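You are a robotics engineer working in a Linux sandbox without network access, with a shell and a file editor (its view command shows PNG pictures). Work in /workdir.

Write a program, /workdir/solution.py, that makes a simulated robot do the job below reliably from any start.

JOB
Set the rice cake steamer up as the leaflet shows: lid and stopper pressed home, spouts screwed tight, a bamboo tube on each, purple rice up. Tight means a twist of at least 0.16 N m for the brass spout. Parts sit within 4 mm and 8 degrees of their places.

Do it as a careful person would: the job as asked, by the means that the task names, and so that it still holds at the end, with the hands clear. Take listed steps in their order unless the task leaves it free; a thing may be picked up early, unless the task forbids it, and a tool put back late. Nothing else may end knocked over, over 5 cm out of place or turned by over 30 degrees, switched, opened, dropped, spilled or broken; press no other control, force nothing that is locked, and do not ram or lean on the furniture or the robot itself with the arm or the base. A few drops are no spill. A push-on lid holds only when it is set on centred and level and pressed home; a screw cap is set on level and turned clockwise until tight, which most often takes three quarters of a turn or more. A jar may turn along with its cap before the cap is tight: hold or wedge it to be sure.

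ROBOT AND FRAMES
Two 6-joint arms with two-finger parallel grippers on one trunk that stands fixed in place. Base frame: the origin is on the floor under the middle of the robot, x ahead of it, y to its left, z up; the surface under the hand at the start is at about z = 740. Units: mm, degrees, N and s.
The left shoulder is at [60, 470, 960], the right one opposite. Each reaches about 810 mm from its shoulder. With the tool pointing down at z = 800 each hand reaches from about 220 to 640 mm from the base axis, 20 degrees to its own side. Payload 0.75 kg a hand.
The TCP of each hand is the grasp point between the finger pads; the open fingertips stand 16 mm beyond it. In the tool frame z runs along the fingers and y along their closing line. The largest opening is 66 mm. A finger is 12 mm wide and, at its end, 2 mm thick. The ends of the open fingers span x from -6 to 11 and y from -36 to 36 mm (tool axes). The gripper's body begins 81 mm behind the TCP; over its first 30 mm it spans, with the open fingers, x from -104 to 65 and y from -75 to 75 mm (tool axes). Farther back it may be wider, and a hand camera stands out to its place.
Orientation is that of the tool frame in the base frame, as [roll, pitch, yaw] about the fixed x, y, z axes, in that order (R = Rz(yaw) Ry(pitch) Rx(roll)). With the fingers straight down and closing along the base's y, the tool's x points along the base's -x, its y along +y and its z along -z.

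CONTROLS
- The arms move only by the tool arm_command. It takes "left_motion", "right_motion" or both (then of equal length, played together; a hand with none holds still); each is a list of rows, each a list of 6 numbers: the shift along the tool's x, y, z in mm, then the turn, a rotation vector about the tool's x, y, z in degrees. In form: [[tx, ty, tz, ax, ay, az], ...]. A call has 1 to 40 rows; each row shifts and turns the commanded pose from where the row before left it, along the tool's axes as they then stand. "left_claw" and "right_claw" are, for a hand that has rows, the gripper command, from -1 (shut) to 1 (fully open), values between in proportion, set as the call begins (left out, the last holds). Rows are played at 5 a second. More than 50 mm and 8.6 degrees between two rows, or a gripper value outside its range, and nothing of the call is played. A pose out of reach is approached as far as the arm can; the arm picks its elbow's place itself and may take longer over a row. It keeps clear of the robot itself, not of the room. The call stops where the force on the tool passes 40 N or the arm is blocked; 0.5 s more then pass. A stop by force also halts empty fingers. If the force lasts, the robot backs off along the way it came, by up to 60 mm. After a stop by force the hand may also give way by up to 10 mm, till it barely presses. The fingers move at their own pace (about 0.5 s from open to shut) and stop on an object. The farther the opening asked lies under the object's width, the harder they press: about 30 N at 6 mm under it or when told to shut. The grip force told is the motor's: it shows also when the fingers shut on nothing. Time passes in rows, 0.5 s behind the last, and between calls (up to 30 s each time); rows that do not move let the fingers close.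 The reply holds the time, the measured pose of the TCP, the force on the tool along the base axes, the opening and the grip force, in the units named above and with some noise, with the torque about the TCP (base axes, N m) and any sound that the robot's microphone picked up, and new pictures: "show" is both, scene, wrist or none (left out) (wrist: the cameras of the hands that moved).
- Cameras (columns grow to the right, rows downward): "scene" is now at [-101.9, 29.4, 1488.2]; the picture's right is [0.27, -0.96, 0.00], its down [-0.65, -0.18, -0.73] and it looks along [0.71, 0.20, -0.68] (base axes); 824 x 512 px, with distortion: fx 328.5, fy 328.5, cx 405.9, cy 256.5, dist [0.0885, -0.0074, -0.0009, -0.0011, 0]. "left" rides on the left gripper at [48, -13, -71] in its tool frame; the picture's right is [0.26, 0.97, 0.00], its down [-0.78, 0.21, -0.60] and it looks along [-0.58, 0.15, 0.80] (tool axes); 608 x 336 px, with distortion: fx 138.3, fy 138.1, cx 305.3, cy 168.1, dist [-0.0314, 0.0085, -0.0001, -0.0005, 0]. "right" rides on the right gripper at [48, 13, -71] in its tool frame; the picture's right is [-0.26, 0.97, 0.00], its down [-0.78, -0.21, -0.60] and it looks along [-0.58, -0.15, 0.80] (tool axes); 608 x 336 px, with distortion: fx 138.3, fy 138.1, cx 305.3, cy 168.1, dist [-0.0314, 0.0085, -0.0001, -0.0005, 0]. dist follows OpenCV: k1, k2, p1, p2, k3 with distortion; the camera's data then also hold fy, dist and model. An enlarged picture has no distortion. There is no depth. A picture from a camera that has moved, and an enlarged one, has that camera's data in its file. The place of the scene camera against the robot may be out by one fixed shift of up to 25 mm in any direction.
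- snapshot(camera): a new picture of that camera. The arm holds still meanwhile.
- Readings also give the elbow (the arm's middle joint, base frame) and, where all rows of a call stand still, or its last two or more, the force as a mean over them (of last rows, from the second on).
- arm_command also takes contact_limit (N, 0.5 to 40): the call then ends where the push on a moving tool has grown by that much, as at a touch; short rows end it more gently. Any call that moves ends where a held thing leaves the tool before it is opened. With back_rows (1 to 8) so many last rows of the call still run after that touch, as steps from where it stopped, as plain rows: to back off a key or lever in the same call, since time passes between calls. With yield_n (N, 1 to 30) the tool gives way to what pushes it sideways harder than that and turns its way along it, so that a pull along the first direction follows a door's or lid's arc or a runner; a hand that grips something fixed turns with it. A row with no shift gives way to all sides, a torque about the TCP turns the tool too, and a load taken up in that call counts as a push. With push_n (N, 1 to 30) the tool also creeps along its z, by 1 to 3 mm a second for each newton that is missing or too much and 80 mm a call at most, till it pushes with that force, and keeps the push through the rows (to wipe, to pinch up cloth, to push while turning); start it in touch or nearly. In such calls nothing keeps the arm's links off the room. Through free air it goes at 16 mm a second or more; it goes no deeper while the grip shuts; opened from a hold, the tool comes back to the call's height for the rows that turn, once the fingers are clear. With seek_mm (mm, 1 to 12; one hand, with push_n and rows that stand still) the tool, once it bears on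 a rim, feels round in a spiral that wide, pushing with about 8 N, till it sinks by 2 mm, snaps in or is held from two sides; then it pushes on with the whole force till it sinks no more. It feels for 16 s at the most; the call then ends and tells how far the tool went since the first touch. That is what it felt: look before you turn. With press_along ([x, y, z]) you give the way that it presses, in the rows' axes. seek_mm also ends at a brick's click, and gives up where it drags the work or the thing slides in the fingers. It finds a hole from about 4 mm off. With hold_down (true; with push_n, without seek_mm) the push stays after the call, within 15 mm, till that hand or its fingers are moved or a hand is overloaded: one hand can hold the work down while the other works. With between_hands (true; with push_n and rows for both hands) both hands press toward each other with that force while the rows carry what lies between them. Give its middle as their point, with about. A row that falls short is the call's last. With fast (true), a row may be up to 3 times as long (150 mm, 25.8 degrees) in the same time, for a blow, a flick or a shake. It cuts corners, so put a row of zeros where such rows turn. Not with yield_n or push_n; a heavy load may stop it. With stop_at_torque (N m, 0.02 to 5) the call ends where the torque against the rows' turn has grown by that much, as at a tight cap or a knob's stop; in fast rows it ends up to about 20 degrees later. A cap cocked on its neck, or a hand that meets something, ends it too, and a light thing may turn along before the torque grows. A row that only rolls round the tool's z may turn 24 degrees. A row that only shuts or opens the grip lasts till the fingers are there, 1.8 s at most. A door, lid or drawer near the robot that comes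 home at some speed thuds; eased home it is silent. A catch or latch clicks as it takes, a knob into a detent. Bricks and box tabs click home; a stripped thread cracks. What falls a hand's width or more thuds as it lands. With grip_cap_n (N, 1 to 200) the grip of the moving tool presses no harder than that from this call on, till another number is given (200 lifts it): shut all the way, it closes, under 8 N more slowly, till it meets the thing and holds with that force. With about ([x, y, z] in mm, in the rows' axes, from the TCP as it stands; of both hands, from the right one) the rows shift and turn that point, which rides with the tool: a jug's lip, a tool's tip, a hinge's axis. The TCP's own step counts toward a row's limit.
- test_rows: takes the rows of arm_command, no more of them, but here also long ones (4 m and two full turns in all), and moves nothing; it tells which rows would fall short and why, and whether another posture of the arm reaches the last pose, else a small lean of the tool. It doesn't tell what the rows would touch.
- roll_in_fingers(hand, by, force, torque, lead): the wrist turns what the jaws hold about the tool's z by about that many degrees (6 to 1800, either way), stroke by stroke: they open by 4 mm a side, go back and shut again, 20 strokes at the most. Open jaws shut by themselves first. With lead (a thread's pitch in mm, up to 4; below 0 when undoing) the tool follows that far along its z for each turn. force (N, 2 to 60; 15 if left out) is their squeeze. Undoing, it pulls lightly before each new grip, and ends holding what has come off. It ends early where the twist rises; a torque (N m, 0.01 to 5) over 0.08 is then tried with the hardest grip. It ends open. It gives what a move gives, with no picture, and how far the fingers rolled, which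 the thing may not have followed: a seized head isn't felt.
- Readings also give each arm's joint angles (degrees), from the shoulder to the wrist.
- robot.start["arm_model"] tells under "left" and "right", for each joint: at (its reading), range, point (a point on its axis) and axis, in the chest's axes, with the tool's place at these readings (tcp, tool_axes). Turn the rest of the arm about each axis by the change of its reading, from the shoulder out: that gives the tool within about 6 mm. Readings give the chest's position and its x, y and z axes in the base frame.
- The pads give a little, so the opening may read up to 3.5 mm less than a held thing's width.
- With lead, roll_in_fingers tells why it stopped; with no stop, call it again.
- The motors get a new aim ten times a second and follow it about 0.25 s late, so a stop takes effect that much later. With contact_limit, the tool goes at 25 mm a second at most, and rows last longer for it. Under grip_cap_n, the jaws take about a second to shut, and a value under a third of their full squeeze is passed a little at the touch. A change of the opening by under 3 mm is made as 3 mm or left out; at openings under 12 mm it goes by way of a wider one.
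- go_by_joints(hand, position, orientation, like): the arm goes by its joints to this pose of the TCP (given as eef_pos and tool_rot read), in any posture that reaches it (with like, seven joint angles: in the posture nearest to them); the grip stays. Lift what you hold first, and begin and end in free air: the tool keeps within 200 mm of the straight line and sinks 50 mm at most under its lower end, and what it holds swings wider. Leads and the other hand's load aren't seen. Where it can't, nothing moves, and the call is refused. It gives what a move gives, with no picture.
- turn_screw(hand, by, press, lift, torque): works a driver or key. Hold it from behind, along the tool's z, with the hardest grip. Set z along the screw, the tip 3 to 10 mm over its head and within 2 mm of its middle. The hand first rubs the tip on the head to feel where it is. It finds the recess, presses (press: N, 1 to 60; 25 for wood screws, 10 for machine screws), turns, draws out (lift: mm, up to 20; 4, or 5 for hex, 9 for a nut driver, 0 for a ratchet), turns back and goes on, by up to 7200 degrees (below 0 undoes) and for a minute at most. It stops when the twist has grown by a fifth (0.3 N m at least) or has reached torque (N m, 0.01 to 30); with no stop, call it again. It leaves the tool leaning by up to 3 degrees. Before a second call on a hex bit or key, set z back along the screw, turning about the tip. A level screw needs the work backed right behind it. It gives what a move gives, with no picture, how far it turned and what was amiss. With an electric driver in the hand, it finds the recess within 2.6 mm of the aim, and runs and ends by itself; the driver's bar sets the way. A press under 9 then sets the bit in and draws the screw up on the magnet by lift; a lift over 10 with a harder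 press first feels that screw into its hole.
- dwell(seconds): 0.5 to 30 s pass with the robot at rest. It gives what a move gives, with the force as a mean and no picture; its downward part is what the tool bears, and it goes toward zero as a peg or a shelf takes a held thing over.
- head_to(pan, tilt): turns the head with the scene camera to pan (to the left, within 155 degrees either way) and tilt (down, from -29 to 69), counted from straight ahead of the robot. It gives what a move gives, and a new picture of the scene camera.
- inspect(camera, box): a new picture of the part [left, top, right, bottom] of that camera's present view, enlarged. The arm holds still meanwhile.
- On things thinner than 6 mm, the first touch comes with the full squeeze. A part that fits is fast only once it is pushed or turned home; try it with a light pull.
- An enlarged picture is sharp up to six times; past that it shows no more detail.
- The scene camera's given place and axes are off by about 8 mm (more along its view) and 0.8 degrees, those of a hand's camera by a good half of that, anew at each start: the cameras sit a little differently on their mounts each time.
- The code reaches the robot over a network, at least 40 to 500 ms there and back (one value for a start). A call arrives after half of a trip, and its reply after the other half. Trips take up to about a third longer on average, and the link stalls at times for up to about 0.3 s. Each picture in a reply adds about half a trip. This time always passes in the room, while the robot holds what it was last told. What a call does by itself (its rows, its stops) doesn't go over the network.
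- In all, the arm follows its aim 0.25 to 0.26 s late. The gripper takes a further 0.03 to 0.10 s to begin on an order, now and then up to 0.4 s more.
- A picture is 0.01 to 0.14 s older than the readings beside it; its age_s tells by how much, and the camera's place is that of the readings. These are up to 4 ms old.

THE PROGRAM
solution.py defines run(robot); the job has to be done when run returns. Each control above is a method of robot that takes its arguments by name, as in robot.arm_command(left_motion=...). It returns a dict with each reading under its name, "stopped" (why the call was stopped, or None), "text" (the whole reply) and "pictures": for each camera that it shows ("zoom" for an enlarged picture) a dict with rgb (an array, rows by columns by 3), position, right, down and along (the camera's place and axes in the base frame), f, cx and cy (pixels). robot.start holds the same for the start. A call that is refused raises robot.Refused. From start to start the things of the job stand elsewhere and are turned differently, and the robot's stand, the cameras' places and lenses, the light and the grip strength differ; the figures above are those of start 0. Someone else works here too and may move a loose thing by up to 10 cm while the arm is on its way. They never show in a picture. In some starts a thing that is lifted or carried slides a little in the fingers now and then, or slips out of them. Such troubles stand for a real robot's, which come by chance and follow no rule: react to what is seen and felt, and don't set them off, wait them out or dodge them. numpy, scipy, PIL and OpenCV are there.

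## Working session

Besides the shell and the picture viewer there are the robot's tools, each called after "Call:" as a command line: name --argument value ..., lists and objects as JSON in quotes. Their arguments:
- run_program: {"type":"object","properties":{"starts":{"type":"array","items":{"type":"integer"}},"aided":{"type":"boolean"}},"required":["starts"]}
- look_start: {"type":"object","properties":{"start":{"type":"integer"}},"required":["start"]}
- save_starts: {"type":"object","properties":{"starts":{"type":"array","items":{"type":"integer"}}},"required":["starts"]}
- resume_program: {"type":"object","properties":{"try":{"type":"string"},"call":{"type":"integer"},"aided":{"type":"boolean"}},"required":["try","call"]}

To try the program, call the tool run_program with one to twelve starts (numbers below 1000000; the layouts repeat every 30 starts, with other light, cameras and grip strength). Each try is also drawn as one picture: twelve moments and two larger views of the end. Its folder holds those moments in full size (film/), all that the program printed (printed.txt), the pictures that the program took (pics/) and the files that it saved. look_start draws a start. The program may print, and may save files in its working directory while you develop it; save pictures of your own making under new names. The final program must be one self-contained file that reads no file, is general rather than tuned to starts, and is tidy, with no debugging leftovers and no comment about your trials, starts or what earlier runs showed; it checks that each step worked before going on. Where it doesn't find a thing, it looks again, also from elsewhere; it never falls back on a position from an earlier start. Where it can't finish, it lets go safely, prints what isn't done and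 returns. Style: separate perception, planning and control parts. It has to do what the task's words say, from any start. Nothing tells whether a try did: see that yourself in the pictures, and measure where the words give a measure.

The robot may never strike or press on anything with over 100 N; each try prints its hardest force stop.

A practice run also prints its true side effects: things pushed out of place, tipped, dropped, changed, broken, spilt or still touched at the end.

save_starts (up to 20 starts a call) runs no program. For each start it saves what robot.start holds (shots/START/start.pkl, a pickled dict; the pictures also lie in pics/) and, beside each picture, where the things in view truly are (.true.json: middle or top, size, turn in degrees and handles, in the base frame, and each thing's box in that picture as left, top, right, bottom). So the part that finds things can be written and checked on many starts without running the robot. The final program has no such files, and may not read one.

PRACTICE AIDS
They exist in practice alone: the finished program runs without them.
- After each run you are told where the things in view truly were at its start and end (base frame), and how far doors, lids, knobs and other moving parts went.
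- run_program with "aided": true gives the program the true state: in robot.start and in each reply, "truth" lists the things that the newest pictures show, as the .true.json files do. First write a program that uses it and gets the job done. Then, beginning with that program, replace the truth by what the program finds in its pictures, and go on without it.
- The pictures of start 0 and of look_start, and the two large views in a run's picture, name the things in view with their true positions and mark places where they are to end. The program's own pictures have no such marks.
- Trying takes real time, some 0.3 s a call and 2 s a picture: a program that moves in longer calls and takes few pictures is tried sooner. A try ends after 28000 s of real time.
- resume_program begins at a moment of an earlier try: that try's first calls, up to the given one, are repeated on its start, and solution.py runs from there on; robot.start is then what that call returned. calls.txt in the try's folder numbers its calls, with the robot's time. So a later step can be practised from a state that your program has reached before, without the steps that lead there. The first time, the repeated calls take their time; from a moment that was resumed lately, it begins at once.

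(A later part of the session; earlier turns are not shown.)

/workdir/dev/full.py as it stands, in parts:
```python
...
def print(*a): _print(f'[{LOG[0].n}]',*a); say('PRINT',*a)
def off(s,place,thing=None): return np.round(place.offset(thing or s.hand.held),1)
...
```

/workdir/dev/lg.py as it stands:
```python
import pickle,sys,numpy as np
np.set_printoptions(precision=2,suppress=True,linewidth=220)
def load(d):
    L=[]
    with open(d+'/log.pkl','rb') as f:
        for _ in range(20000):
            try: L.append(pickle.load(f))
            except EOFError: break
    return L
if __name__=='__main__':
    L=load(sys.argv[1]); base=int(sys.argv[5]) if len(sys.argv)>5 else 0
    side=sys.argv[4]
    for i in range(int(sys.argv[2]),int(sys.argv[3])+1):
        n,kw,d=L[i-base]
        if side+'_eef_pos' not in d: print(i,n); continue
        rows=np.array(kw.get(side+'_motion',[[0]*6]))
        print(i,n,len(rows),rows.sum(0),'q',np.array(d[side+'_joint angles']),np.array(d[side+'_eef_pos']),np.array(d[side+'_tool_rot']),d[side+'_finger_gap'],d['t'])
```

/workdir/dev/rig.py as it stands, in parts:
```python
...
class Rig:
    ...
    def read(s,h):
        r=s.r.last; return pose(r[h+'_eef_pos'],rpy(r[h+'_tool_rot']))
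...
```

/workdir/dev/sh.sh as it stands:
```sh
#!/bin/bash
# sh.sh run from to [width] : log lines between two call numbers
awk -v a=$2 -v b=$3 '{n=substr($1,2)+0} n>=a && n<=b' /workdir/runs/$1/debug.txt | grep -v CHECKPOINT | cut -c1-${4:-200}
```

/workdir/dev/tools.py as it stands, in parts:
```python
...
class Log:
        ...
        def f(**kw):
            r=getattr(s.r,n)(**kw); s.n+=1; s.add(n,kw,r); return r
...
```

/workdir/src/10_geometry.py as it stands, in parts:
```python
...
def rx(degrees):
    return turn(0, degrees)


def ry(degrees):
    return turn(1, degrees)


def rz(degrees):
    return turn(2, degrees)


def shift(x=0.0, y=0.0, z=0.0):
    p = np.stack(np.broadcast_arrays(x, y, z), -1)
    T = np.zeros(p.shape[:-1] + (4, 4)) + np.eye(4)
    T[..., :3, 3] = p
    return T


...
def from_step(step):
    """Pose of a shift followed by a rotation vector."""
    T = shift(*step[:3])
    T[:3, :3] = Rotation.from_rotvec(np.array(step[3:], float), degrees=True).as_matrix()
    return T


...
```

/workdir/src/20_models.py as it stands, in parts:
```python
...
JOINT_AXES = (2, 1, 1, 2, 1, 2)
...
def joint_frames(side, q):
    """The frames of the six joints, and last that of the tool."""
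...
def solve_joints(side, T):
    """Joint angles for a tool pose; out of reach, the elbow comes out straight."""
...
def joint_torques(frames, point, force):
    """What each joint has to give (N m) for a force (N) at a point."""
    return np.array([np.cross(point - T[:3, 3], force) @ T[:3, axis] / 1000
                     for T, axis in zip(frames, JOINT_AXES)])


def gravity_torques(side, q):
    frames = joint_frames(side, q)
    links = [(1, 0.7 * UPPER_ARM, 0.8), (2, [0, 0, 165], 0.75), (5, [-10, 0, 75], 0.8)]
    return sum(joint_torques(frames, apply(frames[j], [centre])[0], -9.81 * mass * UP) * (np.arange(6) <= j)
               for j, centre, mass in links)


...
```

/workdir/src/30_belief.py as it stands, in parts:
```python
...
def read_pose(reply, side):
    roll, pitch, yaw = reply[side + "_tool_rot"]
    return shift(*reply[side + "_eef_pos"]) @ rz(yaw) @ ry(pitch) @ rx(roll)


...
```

```bash
cd /workdir; dev/sh.sh 023_start34 46 90 210 | grep -v "match\|   vs\|stops so far: ., the h"; for k in 32 37 41 42 44 45 48; do echo == $k; grep -n "press \[-0. *-0. *-\(1\|2\|3\|4\)[0-9]\|snap\|SEAT [ls][it]" runs/023_start$k/debug.txt | cut -d: -f2- | cut -c1-170 | head -24; done
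```

```text
[46 129s]  follow l [420.5  -4.1 879.7] err [-0.8 -0.1 -2.1] [ 0.   0.4 -0.1] F [ 1.9 -1.7 -2.7] T [0.   0.02 0.03] gap 27.7 33.9
[51 133s] BROUGHT [ 0.3  0.7 11.2] lean 0.4 q [-53.  44.  59.   1.  62.  -2.]
[52 136s]  follow l [421.9  -3.3 872.5] err [0.4 1.  1.7] [-0.2 -0.1  0. ] F [ 0.3  1.7 -3.1] T [-0.11 -0.03  0.04] gap 27.7 33.5
[52 136s] LOWERED to 3.0 [0.5 0.9 4.7] F [ 0.3  1.7 -3.1]
[53 137s]  follow l [421.9  -4.6 872.6] err [ 0.4 -0.5  1.8] [-0.2 -0.1  0.2] F [ 1.3 -1.1 -1.9] T [0.02 0.   0.01] gap 27.7 33.0
[53 137s] LOWERED to 3.0 [ 0.5 -0.6  4.8] F [ 1.3 -1.1 -1.9]
[53 137s] INSERTED [ 0.5 -0.6  4.8]
[54 139s]  press [ -0.  -0. -12.] l [422.6  -2.9 869.9] err [ 0.7  1.6 -2.7] [0.1 0.1 0.4] F [ 5.1 -5.3 14.5] T [ 0.   -0.06  0.07] gap 27.7 33.0
[55 141s]  press [ -0.  -0. -18.] l [422.5  -2.9 869.6] err [-0.1  0.1 -0.3] [-0.3 -0.1 -0. ] F [  8.1 -10.9  22. ] T [-0.03  0.05  0.  ] gap 27.7 33.6
[56 143s]  press [ -0.  -0. -24.] l [422.4  -2.9 869.6] err [-0.1 -0.  -0. ] [-0.2 -0.2  0. ] F [ 11.7 -14.6  29. ] T [0.2  0.02 0.08] gap 27.7 32.9
[57 144s]  press [ -0.  -0. -30.] l [422.3  -2.8 869.4] err [-0.2  0.1 -0.2] [-0.4 -0.2 -0. ] F [  8.3 -11.9  29.8] T [-0.23 -0.32  0.04] gap 27.7 32.7
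[58 146s]  press [ -0.  -0. -36.] l [422.7  -2.7 870.3] err [0.4 0.1 0.9] [-0.2 -0.2  0. ] F [ 0.1 -1.9 -2. ] T [ 0.03 -0.01  0.  ] gap 27.7 33.1
[61 151s]  follow l [413.2   8.1 911.3] err [-0.6 -0.3 -6.4] [ 0.6  0.4 -0. ] F [ 1.9 -2.3 -0.6] T [0.09 0.05 0.  ] gap 41.7 0.1
[62 151s] PRINT Setback: the lid did not snap home
[65 161s]  follow l [ 290.   450.2 1062.1] err [ 0.3 -0.2  2.2] [ 0.1 -0.4  0.2] F [-0.7 -1.1  0.4] T [0.04 0.1  0.03] gap 41.7 0.1
[69 162s] STOCK blu[426,305,746]l1 gre[458,-302,750]l0 boi[421,-3,793]l1 lid[421,-3,859]l0 lea[610,92,871]l0 tub[521,-232,820]l0 tub[553,-336,819]l0 tub[287,-360,815]l0 spo[462,-318,757]l102 spo[396,-229,764]l0
[69 162s] STEP real 354 blu[426,305,746]l1 gre[458,-302,750]l0 boi[421,-3,793]l1 lid[421,-3,859]l0 lea[610,92,871]l0 tub[521,-232,820]l0 tub[553,-336,819]l0 tub[287,-360,815]l0 spo[462,-318,757]l102 spo[396,-22
[69 162s] TAKE left lid [421.38  -2.73 858.77] cost 5.7 pitch 15 roll 0 h 22.75 aux False
[70 173s]  follow l [443.5  89.4 967.3] err [ 2.6 -0.5  3.3] [-0.4 -0.5  0.2] F [ 0.9 -0.4  0.4] T [-0.05 -0.05  0.04] gap 41.7 0.1
[72 178s]  follow l [412.8   4.5 920.3] err [ 0.5 -0.3  1.8] [-0.1 -0.2 -0.1] F [ 1.3 -2.   0.9] T [0.09 0.06 0.01] gap 41.7 0.2
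[74 182s]  follow l [417.9  -0.4 896.9] err [ 0.8 -1.   2.4] [-0.2 -0.1  0.3] F [ 0.2 -0.6 -0.4] T [ 0.   -0.04  0.03] gap 41.7 0.1
[76 186s]  follow l [423.2  -3.5 871.5] err [1.3 0.  1.2] [-0.1 -0.2  0.3] F [ 0.9 -0.7  0.1] T [-0.01 -0.01 -0.01] gap 41.7 0.1
[77 188s]  follow l [421.8  -3.2 870.1] err [-0.   0.3 -0.2] [ 0.1  0.  -0.1] F [ 0.6 -1.3 -0.1] T [0.06 0.02 0.01] gap 41.7 0.1
[77 188s] SQUEEZE lid [ 2.8 -0.2  7.8]
[78 189s] TOOK gap 26.9
[79 192s]  follow l [421.1  -1.2 899.8] err [ -0.5   1.7 -10.5] [1.1 0.7 0.1] F [ 0.9  0.6 -3.9] T [-0.04 -0.06  0.01] gap 26.9 32.4
[80 192s] HOLD [ 2.8 -0.   7.9] axis [-0.26  0.   -0.97]
[81 194s]  follow l [422.2  -3.  894.1] err [-0.   0.5 -4.2] [ 0.2  0.4 -0. ] F [ 0.5 -1.1 -2.8] T [ 0.01 -0.01  0.01] gap 26.9 33.1
[82 194s] HOLD [ 2.8 -0.   7.9] axis [-0.26  0.   -0.97]
[84 198s]  follow l [421.6  -2.8 878.7] err [-0.3  0.4 -2.9] [ 0.2  0.2 -0.1] F [ 1.1 -0.8 -2.1] T [0.05 0.02 0.  ] gap 26.9 33.3
== 32
[57 158s]    reply: heard: snap
[59 161s] SEAT lid [-0.3  1.3 -0.1] lean 1.3
[503 1240s]    reply: heard: snap
[505 1243s] SEAT stopper [-1.2  0.8  1.4] lean 0.5
== 37
[56 153s]    reply: heard: snap
[58 156s] SEAT lid [-0.6  0.8  0.5] lean 0.6
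[411 1045s]    reply: heard: snap
[413 1048s] SEAT stopper [-1.5  1.4  1.2] lean 0.5
== 41
[51 135s]    reply: heard: snap
[53 138s] SEAT lid [ 0.6  0.2 -1.3] lean 0.2
[420 967s]    reply: heard: snap
[422 969s] SEAT stopper [-1.9  1.9  1.3] lean 0.6
== 42
[60 172s]    reply: heard: snap
[62 175s] SEAT lid [-1.8  3.8 -7.6] lean 1.0
== 44
[57 147s]    reply: heard: snap
[59 149s] SEAT lid [-1.3  1.9  0.5] lean 0.4
[455 1004s]    reply: heard: snap
[457 1007s] SEAT stopper [-1.5  1.3  0.1] lean 1.3
== 45
[69 173s]    reply: heard: snap
[71 176s] SEAT lid [-1.2  1.7 -0.3] lean 0.6
[482 1064s] PRINT Setback: the stopper did not snap home
[519 1135s] PRINT Setback: the stopper did not snap home
[553 1204s]    reply: heard: snap | stops so far: 2, the hardest at 43 N
[555 1206s] SEAT stopper [-1.   1.   0.5] lean 1.3
== 48
[57 161s]    reply: heard: snap | stopped in row 6 (left hand): the held thing left the tool; the commanded pose is now the measured one
[59 164s] SEAT lid [-10.1  10.9 -10.5] lean 3.2
```

```bash
cd /workdir; for k in 32 37 41 42 44 45 48 34; do echo == $k; grep " press \[" runs/023_start$k/debug.txt | grep -v -- "-[02469]\.\]" | cut -c1-150 | head -14; done; dev/sh.sh 023_start34 56 59 400 | grep reply
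```

```text
== 32
[55 154s]  press [ -0.  -0. -12.] l [489.2  65.7 870.9] err [-0.3  0.4 -0.5] [-0.1 -0.3 -0.2] F [ 9.3 -7.6 16.4] T [ 0.06 -0.02 -0.11] gap 26.9 26.9
[56 156s]  press [ -0.  -0. -18.] l [488.6  66.  869.5] err [-0.5  0.4 -1.5] [-0.1 -0.2 -0.1] F [10.7 -9.2 20. ] T [ 0.   -0.01 -0.04] gap 26.9 27.0
[57 158s]  press [ -0.  -0. -24.] l [488.5  66.5 869. ] err [-0.1  0.4 -0.5] [-0.3 -0.2  0.2] F [ 13.4 -11.5  28.5] T [-0.1   0.21 -0.06] gap 26.9 26.
[503 1240s]  press [ -0.  -0. -12.] l [420.1 105.2 897. ] err [-0.5  0.6 -1.2] [-0.1 -0.1 -0.1] F [ 5.5 -4.4 17.2] T [ 0.1   0.12 -0.05] gap 26.4 27.0
== 37
[54 149s]  press [ -0.  -0. -12.] l [399.9  60.  870.3] err [-0.2  0.2 -1.4] [ 0.2 -0.1 -0.2] F [ 3.8 -5.8 15.4] T [ 0.11 -0.15 -0.03] gap 27.0 32.7
[55 151s]  press [ -0.  -0. -18.] l [399.7  60.2 869.8] err [-0.2  0.2 -0.5] [-0.1 -0.1 -0.2] F [ 4.7 -5.9 17.9] T [ 0.06 -0.14 -0.1 ] gap 26.8 32.8
[56 153s]  press [ -0.  -0. -24.] l [399.7  60.  868. ] err [ 0.  -0.2 -1.8] [-0.1 -0.3 -0.3] F [ 4.2 -5.9 18.8] T [-0.14 -0.57 -0.13] gap 26.8 33.1
[410 1042s]  press [ -0.  -0. -12.] l [400.6  66.9 898. ] err [-0.1  0.2 -0.4] [-0.1 -0.1 -0. ] F [ 3.4 -2.8 19.5] T [ 0.11  0.05 -0.01] gap 26.3 33.2
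[411 1045s]  press [ -0.  -0. -18.] l [400.3  67.2 896.8] err [-0.2  0.3 -1.2] [-0.1  0.1  0.1] F [ 3.  -4.1 24.1] T [ 0.12  0.04 -0.03] gap 26.3 32.7
== 41
[49 132s]  press [ -0.  -0. -12.] l [367.5  52.6 868.4] err [-0.3  0.9 -2.7] [ 0.2 -0.   0. ] F [ 1.3 -1.6 13.7] T [-0.02  0.    0.01] gap 26.9 33.1
[50 134s]  press [ -0.  -0. -18.] l [367.6  52.7 867.7] err [ 0.1  0.1 -0.6] [-0.  -0.1 -0.1] F [ 3.  -3.6 19.8] T [ 0.04 -0.04 -0.02] gap 26.9 32.3
[51 135s]  press [ -0.  -0. -24.] l [368.   52.6 865.9] err [ 0.4 -0.1 -1.9] [-0.3 -0.2 -0.1] F [ 6.8 -7.1 28.4] T [ 0.23  0.57 -0.06] gap 26.9 32.8
[420 967s]  press [ -0.  -0. -12.] l [367.6  59.  897.9] err [-0.3  0.7 -1.4] [-0.1  0.   0. ] F [ 3.6 -4.8 19.7] T [0.05 0.04 0.05] gap 26.2 33.4
== 42
[57 166s]  press [ -0.  -0. -12.] l [475.7  48.2 876.3] err [-0.1  0.7 -1.6] [-0.  -0.1 -0.1] F [ 6.  -7.3 16.1] T [-0.01  0.   -0.02] gap 27.6 32.7
[58 168s]  press [ -0.  -0. -18.] l [475.8  48.4 874.9] err [ 0.1  0.2 -1.3] [-0.  -0.1 -0.1] F [ 5.  -5.2 19.1] T [-0.1  -0.18  0.  ] gap 27.6 33.3
[59 170s]  press [ -0.  -0. -24.] l [473.8  50.7 868.9] err [-2.   2.3 -6. ] [ 0.6  0.2 -0.1] F [ 8.6 -8.8 19. ] T [-0.03  0.02 -0.04] gap 27.6 33.6
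[60 172s]  press [ -0.  -0. -30.] l [473.7  51.2 866.9] err [-0.1  0.5 -2. ] [-0.  -0.  -0.1] F [ 10.6 -12.2  35. ] T [-0.08  0.2  -0.04] gap 27.6 33.
== 44
[56 145s]  press [ -0.  -0. -12.] l [514.  -21.  871.5] err [-0.8  0.9 -0.4] [-0.  -0.1 -0.1] F [ 6.4 -7.2 17.7] T [ 0.03  0.08 -0.02] gap 27.0 32.4
[57 147s]  press [ -0.  -0. -18.] l [513.6 -20.7 870.2] err [-0.5  0.3 -1.3] [-0.  -0.5 -0.1] F [ 11.  -12.7  21.4] T [-0.12 -0.06 -0.05] gap 27.0 32.
[454 1002s]  press [ -0.  -0. -12.] l [425.  125.2 897. ] err [-0.6  0.8 -0.5] [ 0.2 -0.1  0.1] F [ 2.7 -1.7 22.2] T [-0.11 -0.09  0.  ] gap 26.2 33.0
[455 1004s]  press [ -0.  -0. -18.] l [424.6 125.3 895.1] err [-0.4  0.1 -1.9] [-0.1 -0.1  0.3] F [ 7.7 -7.4 23.4] T [-0.08 -0.1   0.07] gap 26.4 32.9
== 45
[67 170s]  press [ -0.  -0. -12.] l [416.9 -21.5 871.5] err [ 0.1  0.1 -0.4] [-0.1 -0.1  0. ] F [ 6.1 -8.2 16.7] T [ 0.17 -0.01  0.02] gap 26.8 33.2
[68 172s]  press [ -0.  -0. -18.] l [416.7 -21.3 871.4] err [-0.1  0.2 -0.1] [-0.1 -0.  -0.2] F [ 3.9 -5.1 17.3] T [-0.12 -0.22  0.01] gap 26.8 33.1
[69 173s]  press [ -0.  -0. -24.] l [416.  -20.3 868.9] err [-0.7  1.  -2.5] [ 0.1  0.1 -0.3] F [  8.2 -13.1  25.6] T [0.   0.11 0.01] gap 26.8 33.7
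[475 1054s]  press [ -0.  -0. -12.] l [371.1  56.8 894.2] err [-0.7  0.9 -5.1] [ 0.4  0.4 -0. ] F [ 2.1 -2.6 15.3] T [-0.06 -0.04  0.02] gap 26.4 32.9
[476 1056s]  press [ -0.  -0. -18.] l [371.3  56.9 894. ] err [ 0.2  0.1 -0.2] [-0.1 -0.1  0. ] F [ 3.  -3.  28.1] T [ 0.23 -0.17  0.02] gap 26.4 33.0
[477 1058s]  press [ -0.  -0. -24.] l [371.4  56.9 893.9] err [ 0.1 -0.  -0.1] [-0.1 -0.1  0. ] F [ 2.5 -4.6 35.4] T [ 0.32 -0.15 -0.01] gap 26.4 32.9
[478 1059s]  press [ -0.  -0. -30.] l [370.9  56.8 894.7] err [-0.5 -0.1  0.8] [ 0.  -0.2 -0.1] F [-2.4  2.   6.3] T [-0.07  0.01  0.  ] gap 26.4 32.7
[512 1126s]  press [ -0.  -0. -12.] l [370.   59.8 900.1] err [ 0.2  0.1 -0.9] [-0.2 -0.1  0. ] F [ 5.3 -5.4 20.5] T [0.13 0.11 0.02] gap 26.4 32.8
[513 1127s]  press [ -0.  -0. -18.] l [369.2  60.4 896.9] err [-0.8  0.6 -3.2] [-0.1  0.1  0. ] F [  6.1 -10.3  18.9] T [0.09 0.07 0.03] gap 26.4 32.9
[514 1129s]  press [ -0.  -0. -24.] l [369.   61.2 894.1] err [-0.2  0.8 -2.7] [-0.2 -0.1  0. ] F [ 5.4 -9.  30. ] T [ 0.2  -0.13  0.03] gap 26.4 33.6
[515 1130s]  press [ -0.  -0. -30.] l [368.5  61.3 894.6] err [-0.5  0.1  0.4] [-0.4 -0.5  0. ] F [-2.   1.6  0.5] T [-0.05  0.01 -0.01] gap 26.4 32.8
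[553 1204s]  press [ -0.  -0. -12.] l [369.8  59.3 896.8] err [-0.1  0.2 -2.1] [-0.1 -0.1  0. ] F [ 4.  -5.7 19.4] T [0.09 0.05 0.01] gap 26.4 33.1
== 48
[55 157s]  press [ -0.  -0. -12.] l [508.   29.7 869.7] err [-0.8  1.3 -1.7] [0.  0.3 0.2] F [ 5.4 -5.  15.5] T [-0.2   0.02  0.01] gap 26.8 32.5
[56 159s]  press [ -0.  -0. -18.] l [505.9  32.2 863.9] err [-2.1  2.6 -5.8] [0.5 0.5 0.1] F [ 7.7 -5.9 16.4] T [-0.15 -0.05  0.  ] gap 26.6 33.1
[57 161s]  press [ -0.  -0. -24.] l [500.1  37.8 857.7] err [-5.8  5.6 -6.2] [1.  1.8 0.6] F [-2.8  3.3  6.6] T [ 0.06 -0.07  0.05] gap 0.0 19.3
== 34
[54 139s]  press [ -0.  -0. -12.] l [422.6  -2.9 869.9] err [ 0.7  1.6 -2.7] [0.1 0.1 0.4] F [ 5.1 -5.3 14.5] T [ 0.   -0.06  0.07] gap 27.7 33.0
[55 141s]  press [ -0.  -0. -18.] l [422.5  -2.9 869.6] err [-0.1  0.1 -0.3] [-0.3 -0.1 -0. ] F [  8.1 -10.9  22. ] T [-0.03  0.05  0.  ] gap 27.7 33.
[56 143s]  press [ -0.  -0. -24.] l [422.4  -2.9 869.6] err [-0.1 -0.  -0. ] [-0.2 -0.2  0. ] F [ 11.7 -14.6  29. ] T [0.2  0.02 0.08] gap 27.7 32.9
[57 144s]  press [ -0.  -0. -30.] l [422.3  -2.8 869.4] err [-0.2  0.1 -0.2] [-0.4 -0.2 -0. ] F [  8.3 -11.9  29.8] T [-0.23 -0.32  0.04] gap 27.7 32.
[58 146s]  press [ -0.  -0. -36.] l [422.7  -2.7 870.3] err [0.4 0.1 0.9] [-0.2 -0.2  0. ] F [ 0.1 -1.9 -2. ] T [ 0.03 -0.01  0.  ] gap 27.7 33.1
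[93 208s]  press [ -0.  -0. -12.] l [422.3  -3.4 869.5] err [-0.2  0.3 -0.8] [-0.2  0.   0.1] F [ 5.7 -6.6 16.2] T [-0.11  0.08  0.06] gap 26.9 33.0
[94 210s]  press [ -0.  -0. -18.] l [422.2  -3.3 869. ] err [-0.2  0.2 -0.5] [-0.2 -0.1  0.1] F [ 6.  -7.2 22.3] T [-0.1   0.03  0.02] gap 26.9 33.2
[95 211s]  press [ -0.  -0. -24.] l [422.1  -3.3 867.9] err [-0.1 -0.1 -1. ] [-0.3 -0.2  0.1] F [ 11.9 -14.9  28.1] T [0.08 0.14 0.1 ] gap 26.9 33.1
[461 1055s]  press [ -0.  -0. -12.] l [383.   53.2 897.8] err [-0.5  0.4 -1.5] [0.1 0.1 0. ] F [ 1.5 -1.8 18.9] T [0.   0.11 0.02] gap 26.5 33.3
[462 1057s]  press [ -0.  -0. -18.] l [382.9  53.5 897.4] err [-0.1  0.3 -0.4] [-0.2 -0.1  0. ] F [ 6.1 -5.8 24.5] T [0.06 0.05 0.01] gap 26.5 33.2
[463 1058s]  press [ -0.  -0. -24.] l [382.2  54.3 894. ] err [-0.7  0.8 -3.4] [ 0.1  0.1 -0.1] F [ 4.5 -5.3 26.5] T [-0.07  0.06  0.03] gap 26.1 32.9
[464 1060s]  press [ -0.  -0. -30.] l [382.2  54.3 893.8] err [-0.  -0.  -0.2] [-0.2 -0.   0. ] F [ 6.8 -9.5 38. ] T [0.   0.21 0.01] gap 26.1 32.5
[465 1061s]  press [ -0.  -0. -36.] l [382.4  54.5 895. ] err [0.2 0.2 1.2] [-0.1 -0.2  0. ] F [-2.5  3.6  0.2] T [-0.07 -0.03  0.05] gap 26.1 33.6
[503 1133s]  press [ -0.  -0. -12.] l [383.5  54.5 896.7] err [-0.1  0.6 -0.6] [ 0.2  0.1 -0. ] F [ 0.5 -2.5 19.7] T [0.05 0.1  0.03] gap 26.5 33.4
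[58 146s]    reply: stops so far: 1, the hardest at 40 N | stopped in row 3 (left hand): the force on the tool passed its limit at 40 N (the readings are from after the stop); the commanded pose is now the measured one
[59 147s]    reply: stops so far: 1, the hardest at 40 N
```

```bash
cd /workdir; cat > dev/k1.py <<'EOF'
exec(open('/workdir/dev/off.py').read())
from lg import load
def series(run,side):
    L=load('/workdir/runs/'+run); C=None; out=[]
    for i,(n,kw,d) in enumerate(L):
        if n=='go_by_joints' and kw['hand']==side:
            r,p,y=kw['orientation']; C=shift(*kw['position'])@rz(y)@ry(p)@rx(r)
        elif n=='arm_command' and side+'_motion' in kw and C is not None:
            for row in kw[side+'_motion']: C=C@from_step(np.array(row))
            if d['stopped']: C=None; continue
            q=solve_joints(side,read_pose(d,side)); a=solve_joints(side,C); fr=joint_frames(side,q)
            F=np.array(d[side+'_force']); T=np.array(d[side+'_ft_torque'])
            tau=joint_torques(fr,fr[-1][:3,3],F)+np.array([T@f[:3,ax] for f,ax in zip(fr,JOINT_AXES)])
            out.append((i,q,a-q,tau,gravity_torques(side,q),F))
    return out
if __name__=='__main__':
    for k in (34,48,44):
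        S=series(f'023_start{k}','left')
        for i,q,dq,tau,g,F in S:
            if F[2]>12 and i<130: print(k,i,np.round(q),'dq',dq,'tau',tau,'g',g[[1,2,4]],F)
    S=sum([series(f'023_start{k}','left') for k in (32,34,37,41,42,44,45,48)],[])
    dq,tau,g=[np.array([s[j] for s in S]) for j in (2,3,4)]; F=np.array([s[5] for s in S]); m=F[:,2]>10
    for j in range(6):
        A=np.c_[tau[m,j],g[m,j],np.ones(m.sum())]; c,res,*_=np.linalg.lstsq(A,dq[m,j],rcond=None); print(j,c,1/c[0],np.std(A@c-dq[m,j]),np.std(dq[m,j]))
EOF
timeout 300 python3 dev/k1.py
```

```text
34 54 [-54.  44.  60.   1.  58.  -2.] dq [-0.13  1.03  0.64 -0.05  0.83  0.18] tau [ 0.65 -9.41 -7.06  0.27 -2.31 -0.05] g [8.9  3.72 0.26] [ 5.1 -5.3 14.5]
34 55 [-54.  43.  61.   1.  57.  -2.] dq [-0.05  2.09  1.05  0.13  1.24 -0.23] tau [  0.03 -14.43 -11.35   0.07  -3.95  -0.02] g [8.88 3.72 0.26] [  8.1 -10.9  22. ]
34 56 [-54.  43.  61.   1.  57.  -2.] dq [-0.01  2.88  1.64 -0.01  1.35 -0.12] tau [  0.53 -18.93 -15.04   0.36  -5.21  -0.04] g [8.86 3.72 0.26] [ 11.7 -14.6  29. ]
34 57 [-54.  43.  62.   1.  56.  -2.] dq [-0.04  3.84  1.79  0.08  1.95 -0.21] tau [ -0.19 -19.59 -14.82   0.18  -5.06  -0.  ] g [8.84 3.71 0.27] [  8.3 -11.9  29.8]
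34 93 [-55.  45.  59.   5.  60. -13.] dq [-0.1   1.25  0.74  0.04  0.82  0.2 ] tau [  0.46 -10.59  -7.98   0.25  -2.64  -0.1 ] g [8.96 3.72 0.24] [ 5.7 -6.6 16.2]
34 94 [-55.  44.  59.   5.  59. -13.] dq [-0.06  2.1   1.18 -0.14  1.07  0.2 ] tau [  0.35 -14.36 -10.33   0.37  -3.16  -0.05] g [8.95 3.72 0.25] [ 6.  -7.2 22.3]
34 95 [-55.  44.  60.   5.  58. -14.] dq [-0.05  2.87  1.63 -0.24  1.42  0.24] tau [  0.54 -18.52 -14.73   0.54  -5.15  -0.11] g [8.94 3.71 0.25] [ 11.9 -14.9  28.1]
48 55 [-47.  52.  44.   4.  70.   3.] dq [-0.1   1.13  0.27  0.08  0.94  0.1 ] tau [  0.25 -10.38  -7.18   0.13  -2.34  -0.06] g [9.42 3.78 0.23] [ 5.4 -5.  15.5]
48 56 [-47.  52.  45.   4.  69.   3.] dq [-0.06  1.85  0.27 -0.09  1.23  0.08] tau [  0.87 -11.14  -8.01   0.43  -2.79  -0.02] g [9.4  3.76 0.22] [ 7.7 -5.9 16.4]
44 56 [-46.  51.  51.  -5.  48.   7.] dq [-0.01  1.88  0.    0.39  1.41 -0.07] tau [ -0.19 -12.53  -9.14  -0.37  -3.36  -0.01] g [9.45 3.87 0.36] [ 6.4 -7.2 17.7]
44 57 [-46.  50.  52.  -5.  47.   7.] dq [0.08 2.68 0.51 0.17 2.11 0.01] tau [ -0.49 -15.82 -12.51  -0.49  -5.17   0.03] g [9.43 3.86 0.37] [ 11.  -12.7  21.4]
0 [-0.09  0.   -0.  ] -10.577363067966129 0.08028357114856155 0.0865453578461775
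1 [-0.28 -0.17 -0.47] -3.6011289161401603 0.3897356394220167 1.181480529972335
2 [-0.17 -0.56  1.38] -5.967834692822681 0.24014199854317833 0.5467844778347837
3 [-0.33 -0.45 -0.03] -3.0599082020804573 0.12181254234890904 0.13767914352626656
4 [-0.28  0.88 -0.03] -3.5306013574835466 0.1894726077873951 0.5036623194334797
5 [-3.3  -3.82  0.01] -0.3030867821481951 0.17541159018763178 0.21299709987246157
```

```bash
cd /workdir; python3 dev/lg.py runs/023_start42 140 177 left | cut -c1-230; dev/sh.sh 023_start48 104 121 200 | cut -c1-250
```

```text
140 arm_command 23 [  1.73  -8.92  -0.01   2.59   0.33 171.08] q [ 41.4  49.    0.   48.8  -1.3  81.6 -10.8] [486.5  99.9 871.1] [178.7   0.4 127.7] 28.5 361.8
141 arm_command 22 [  1.41  -7.05  -0.01   2.04   0.27 148.81] q [  41.3   49.     0.    48.9   -1.    82.6 -159.9] [483.2 102.4 870.4] [-178.9    0.2  -21.4] 28.5 366.9
142 arm_command 2 [  5.33   0.91 -17.76  -0.75   2.36  -0.18] q [  41.3   49.     0.    49.    -1.    82.5 -160. ] [483.2 102.3 870.4] [-178.9    0.2  -21.4] 28.5 368.1
143 arm_command 3 [0. 0. 0. 0. 0. 0.] q [  41.3   49.     0.    49.1   -1.    82.3 -160. ] [483.4 102.1 870.4] [-178.9    0.1  -21.4] 40.7 369.8
144 arm_command 23 [   2.49    8.79   -0.01   -2.56    0.55 -171.02] q [41.4 48.9  0.  49.  -1.5 80.9 10.8] [488.5  99.6 871. ] [178.8   1.4 149.3] 40.7 375.2
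145 arm_command 22 [   1.84    6.93   -0.01   -2.01    0.39 -148.79] q [ 41.4  48.9   0.   49.3  -1.5  82.1 159.8] [484.6 103.2 870.2] [-178.7    0.8  -61.7] 40.7 380.4
146 snapshot
147 arm_command 1 [-0.79  0.24 -0.   -0.07 -0.23  0.  ] q [ 41.4  48.9   0.   49.3  -1.5  82.  159.8] [484.7 103.  870.2] [-178.7    0.8  -61.7] 40.7 383.1
148 arm_command 1 [-0.97  0.23 -0.   -0.07 -0.28  0.  ] q [ 41.4  48.8   0.   49.3  -1.5  82.4 159.8] [483.5 104.  870.1] [-178.8    1.1  -61.7] 40.7 384.1
149 arm_command 3 [ 0. -0. -0. -0.  0. -0.] q [ 41.4  48.8   0.   49.3  -1.5  82.4 159.8] [483.4 103.9 870.2] [-178.8    1.2  -61.7] 28.8 385.7
150 arm_command 5 [-3.89  3.01 19.15 -0.72 -1.79  0.21] q [ 41.3  48.7   0.   49.6  -1.5  82.2 159.8] [483.7 104.  870. ] [-178.7    1.   -61.7] 28.8 387.5
151 arm_command 23 [  1.92  -8.89  -0.01   2.58   0.38 171.07] q [ 41.3  48.8   0.   49.5  -1.   80.7 -11.2] [487.   99.6 869.3] [178.8   0.8 127.4] 28.8 393.0
152 arm_command 22 [  1.52  -7.02  -0.01   2.03   0.3  148.81] q [  41.4   48.9    0.    49.5   -1.    82.3 -160. ] [482.3 102.9 868.5] [-178.8    0.4  -21.5] 28.8 398.1
153 arm_command 2 [  5.27   0.99 -17.34  -0.73   2.1   -0.17] q [  41.4   48.9    0.    49.5   -1.    82.3 -160. ] [482.2 102.8 868.5] [-178.8    0.4  -21.5] 28.8 399.3
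154 arm_command 3 [ 0.  0. -0.  0. -0.  0.] q [  41.4   48.9    0.    49.4   -1.    82.3 -160. ] [482.4 102.6 868.8] [-178.8    0.3  -21.5] 40.7 400.9
155 arm_command 23 [   2.49    8.79   -0.01   -2.56    0.55 -171.05] q [41.4 48.9  0.  49.3 -1.5 80.6 10.7] [488.3  99.1 870.1] [178.8   1.5 149.1] 40.7 406.3
156 arm_command 22 [   1.84    6.93   -0.01   -2.01    0.39 -148.82] q [ 41.4  48.9   0.   49.6  -1.6  82.4 159.9] [483.  104.6 869.1] [-178.8    1.4  -61.7] 40.7 411.5
157 snapshot
158 arm_command 1 [ 0.51 -0.28 -0.    0.08  0.15  0.  ] q [ 41.4  48.8   0.   49.4  -1.6  82.4 159.9] [483.4 104.2 869.7] [-178.7    1.2  -61.7] 40.7 414.3
159 arm_command 3 [ 0.  0.  0.  0. -0. -0.] q [ 41.4  48.9   0.   49.4  -1.6  82.3 159.9] [483.5 103.9 869.8] [-178.8    1.1  -61.7] 29.0 415.9
160 arm_command 5 [-5.44  3.14 17.62 -0.88 -2.13  0.16] q [ 41.4  48.6   0.   49.9  -1.5  81.9 159.9] [483.6 104.1 869.7] [-178.7    0.9  -61.6] 29.0 417.7
161 arm_command 23 [  1.89  -9.01  -0.01   2.62   0.37 171.07] q [41.3 48.4  0.  50.3 -1.8 80.6 57.4] [487.2 103.  869.5] [ 179.7    1.9 -164.1] 29.0 423.2
162 arm_command 2 [ 0.  0.  0. -0. -0.  0.] q [41.3 48.4  0.  50.3 -1.8 80.6 57.8] [487.2 103.  869.5] [ 179.7    1.9 -163.8] 29.0 424.4
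163 arm_command 3 [ 0.  0.  0. -0. -0.  0.] q [41.3 48.4  0.  50.2 -1.8 80.8 58. ] [487.  103.3 869.7] [ 179.6    1.8 -163.5] 40.9 426.0
164 arm_command 16 [   1.47    5.14   -0.01   -1.49    0.32 -102.01] q [ 41.3  48.4   0.   50.5  -1.3  81.8 160.2] [482.  105.5 868.3] [-179.     1.1  -61.3] 40.9 430.0
165 snapshot
166 arm_command 1 [ 0.9  -0.7  -0.    0.2   0.26  0.01] q [ 41.3  48.4   0.   50.9  -1.4  80.9 160.2] [483.4 104.5 866.4] [-178.8    0.7  -61.3] 40.9 432.8
167 arm_command 5 [-1.38  0.47  0.18 -0.03 -0.14 -0.77] q [ 41.3  48.4   0.   51.2  -1.5  80.8 161.2] [482.7 105.3 865.1] [-178.7    0.9  -60.3] 40.9 434.6
168 arm_command 6 [-0.18  0.14 -0.01  0.15  0.14 -1.01] q [ 41.3  48.1   0.   51.6  -1.5  80.4 162.2] [483.1 105.4 865.9] [-178.6    0.6  -59.3] 40.9 436.6
169 arm_command 5 [-0.23  0.05  0.   -0.05  0.19 -1.02] q [ 41.3  48.1   0.   52.   -1.5  80.  163.1] [482.7 105.4 864. ] [-178.6    0.5  -58.4] 40.9 438.4
170 arm_command 8 [-0.19  0.1  -0.    0.1   0.22 -0.9 ] q [ 41.3  48.    0.   52.1  -1.5  79.8 164.1] [482.9 105.4 864. ] [-178.5    0.4  -57.4] 40.7 440.8
171 arm_command 3 [ 0.  0.  0.  0.  0. -0.] q [ 41.4  47.9   0.   52.2  -1.6  79.7 164.2] [482.5 105.1 864.1] [-178.5    0.3  -57.4] 28.8 442.4
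172 arm_command 5 [-7.84  3.47 28.95 -0.85 -3.05 -0.91] q [ 41.3  47.8   0.   52.6  -1.5  79.3 164.7] [482.7 105.4 863.9] [-178.5    0.2  -56.9] 28.8 444.1
173 arm_command 13 [ 0.24 -1.59 -0.    0.46  0.05 33.08] q [ 41.3  47.7   0.   52.6  -1.5  79.3 162.1] [482.6 105.4 864. ] [-178.5    0.2  -59.4] 28.8 445.5
174 arm_command 2 [ 0.  0.  0. -0.  0. -0.] q [ 41.3  47.7   0.   52.6  -1.5  79.3 162.3] [482.6 105.3 864.1] [-178.5    0.2  -59.3] 28.8 446.7
175 arm_command 3 [ 0.  0.  0. -0.  0. -0.] q [ 41.3  47.7   0.   52.6  -1.5  79.5 163.1] [482.3 105.6 864.2] [-178.5    0.3  -58.5] 40.7 448.3
176 snapshot
177 arm_command 10 [  0.74  -1.18 -50.25   0.02  -0.14  -1.05] q [ 41.5  46.3   0.   46.3  -1.6  87.5 163.8] [481.1 105.  910.5] [-178.5    0.6  -57.7] 40.7 452.6
[104 266s]    match lid:0.72/160 d[ 0.3  1.3 -0.5  0.3  0.2 -0.1] boiler:0.56/86 d[-2.1  0.7  0.2  0.6 -0.1  0.4] spout:0.81/84 d[ 0.1 -0.1  0.1  0.1 -0.1 -0. ] stopper:0.73/29 d[ 2.3  3.5 -3.8  0.  -
[104 266s]    vs lid true [416.0, 81.0, 857.0] y27 t0 err [9.  4.4 0.2] lean 0.7 y148
[105 272s]  follow r [373.   86.6 886. ] err [ 0.2  0.1 -0.9] [ 0.2  0.2 -0. ] F [ 2.3  3.5 -1. ] T [-0.08  0.   -0.02] gap 19.8 32.3
[105 272s] BROUGHT [0.  0.2 4.1] lean 0.8 q [61. 49. 48. -1. 63.  3.]
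[106 275s]  follow r [372.6  87.4 883.3] err [-0.4  0.8  2.4] [ 0.3 -0.1 -0. ] F [ 0.  -0.4  0. ] T [ 0.01  0.01 -0.01] gap 19.8 33.1
[106 275s] LOWERED to -1 [-0.4  1.   1.4] F [ 0.  -0.4  0. ]
[108 279s]  follow r [364.2  72.8 925.2] err [ 0.3  0.3 -5. ] [-0.4  0.1 -0.1] F [2.5 4.2 1. ] T [-0.07  0.09  0.01] gap 34.8 0.1
[109 279s]    match spout:0.81/206 d[ 0.4  1.1 -0.7 -0.8 -0.9 -0.1] lid:0.66/190 d[-0.2 -0.8  0.4 -0.   0.2 -0.3]
[109 279s]    vs spout true [365.0, 84.0, 869.0] y58 t0 err [7.9 4.5 0.7] lean 0.2 y-32
[110 287s]  follow r [ 289.9 -448.3 1060.2] err [-0.3  1.6 -0. ] [ 0.5 -0.3 -0.1] F [ 1.1  0.3 -1. ] T [0.03 0.02 0.03] gap 34.8 0.0
[110 287s] STEP real 479 blu[503,299,746]l1 gre[508,-252,750]l1 boi[425,86,793]l0 lid[425,85,857]l1F lea[711,91,871]l0 tub[563,-179,820]l0 tub[503,-290,820]l0 tub[571,-353,819]l1 spo[506,-222,756]l102
[110 287s] TAKE left spout [372.94  88.52 869.68] cost 3.0 pitch 0 roll 0 h 10 aux False
[111 291s]  follow l [398.4 166.1 964.2] err [ 0.7  0.4 -2.9] [ 0.2  0.1 -0.2] F [-1.5  1.  -2.1] T [-0.07 -0.05 -0.01] gap 41.9 0.1
[112 291s]    match spout:0.85/192 d[-0.6  3.1  0.6 -0.7  0.3 -0.1] boiler:0.56/361 d[-0.4  1.6  0.5 -0.   0.1 -0.9] lid:0.61/488 d[ 0.3 -3.  -0.3  1.1 -0.3 -0.2] stopper:0.63/74 d[-13.7  -5.1  11.8  
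[112 291s]    vs spout true [365.0, 84.0, 869.0] y58 t0 err [7.7 6.3 1.5] lean 0.5 y-32
[113 296s]  follow l [375.5  88.2 922. ] err [ 0.8 -0.   0.5] [ 0.  -0.1  0. ] F [ 1.1 -1.4  0.2] T [0.01 0.06 0.02] gap 41.9 0.0
[114 296s]    match spout:0.79/222 d[ 1.  -1.3  1.6  1.5  0.9 -0.2] lid:0.59/199 d[-0.9  0.5  1.2 -0.7 -0.1  0.4]
[114 296s]    vs spout true [365.0, 84.0, 869.0] y58 t0 err [6.6 5.5 2.4] lean 0.3 y-32
[115 300s]  follow l [374.3  87.  897.3] err [ 0.7  0.1 -0.1] [ 0.2 -0.1  0.1] F [-0.3 -0.1 -0.3] T [ 0.04 -0.02  0.  ] gap 41.9 0.0
[116 300s]    match spout:0.79/203 d[ 0.8 -0.3 -0.   0.7  0.5 -0.1] lid:0.64/206 d[ 0.4  0.5  1.2 -0.2 -0.6  0.1]
[116 300s]    vs spout true [365.0, 84.0, 869.0] y58 t0 err [6.6 5.3 2.3] lean 0.4 y-33
[117 304s]  follow l [374.2  85.3 873.1] err [ 0.7 -1.5  0.7] [-0.1 -0.2 -0. ] F [-0.2  0.5 -0.5] T [-0.08 -0.02  0.  ] gap 41.9 0.1
[118 306s]  follow l [373.8  85.7 871.4] err [ 0.4 -1.2 -0.9] [-0.1 -0.3  0. ] F [ 2.1 -3.4  0.2] T [0.06 0.07 0.01] gap 41.9 0.1
[119 307s]  follow l [373.5  87.3 871.4] err [ 0.1  0.5 -0.9] [ 0.1  0.  -0.1] F [-1.2  1.1 -0.7] T [-0.04 -0.07 -0.01] gap 41.9 0.1
[119 307s] SQUEEZE spout [ 2.7 -0.4 10.1]
[120 309s] PRINT Setback: the fingers closed to 20 mm on the spout
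```

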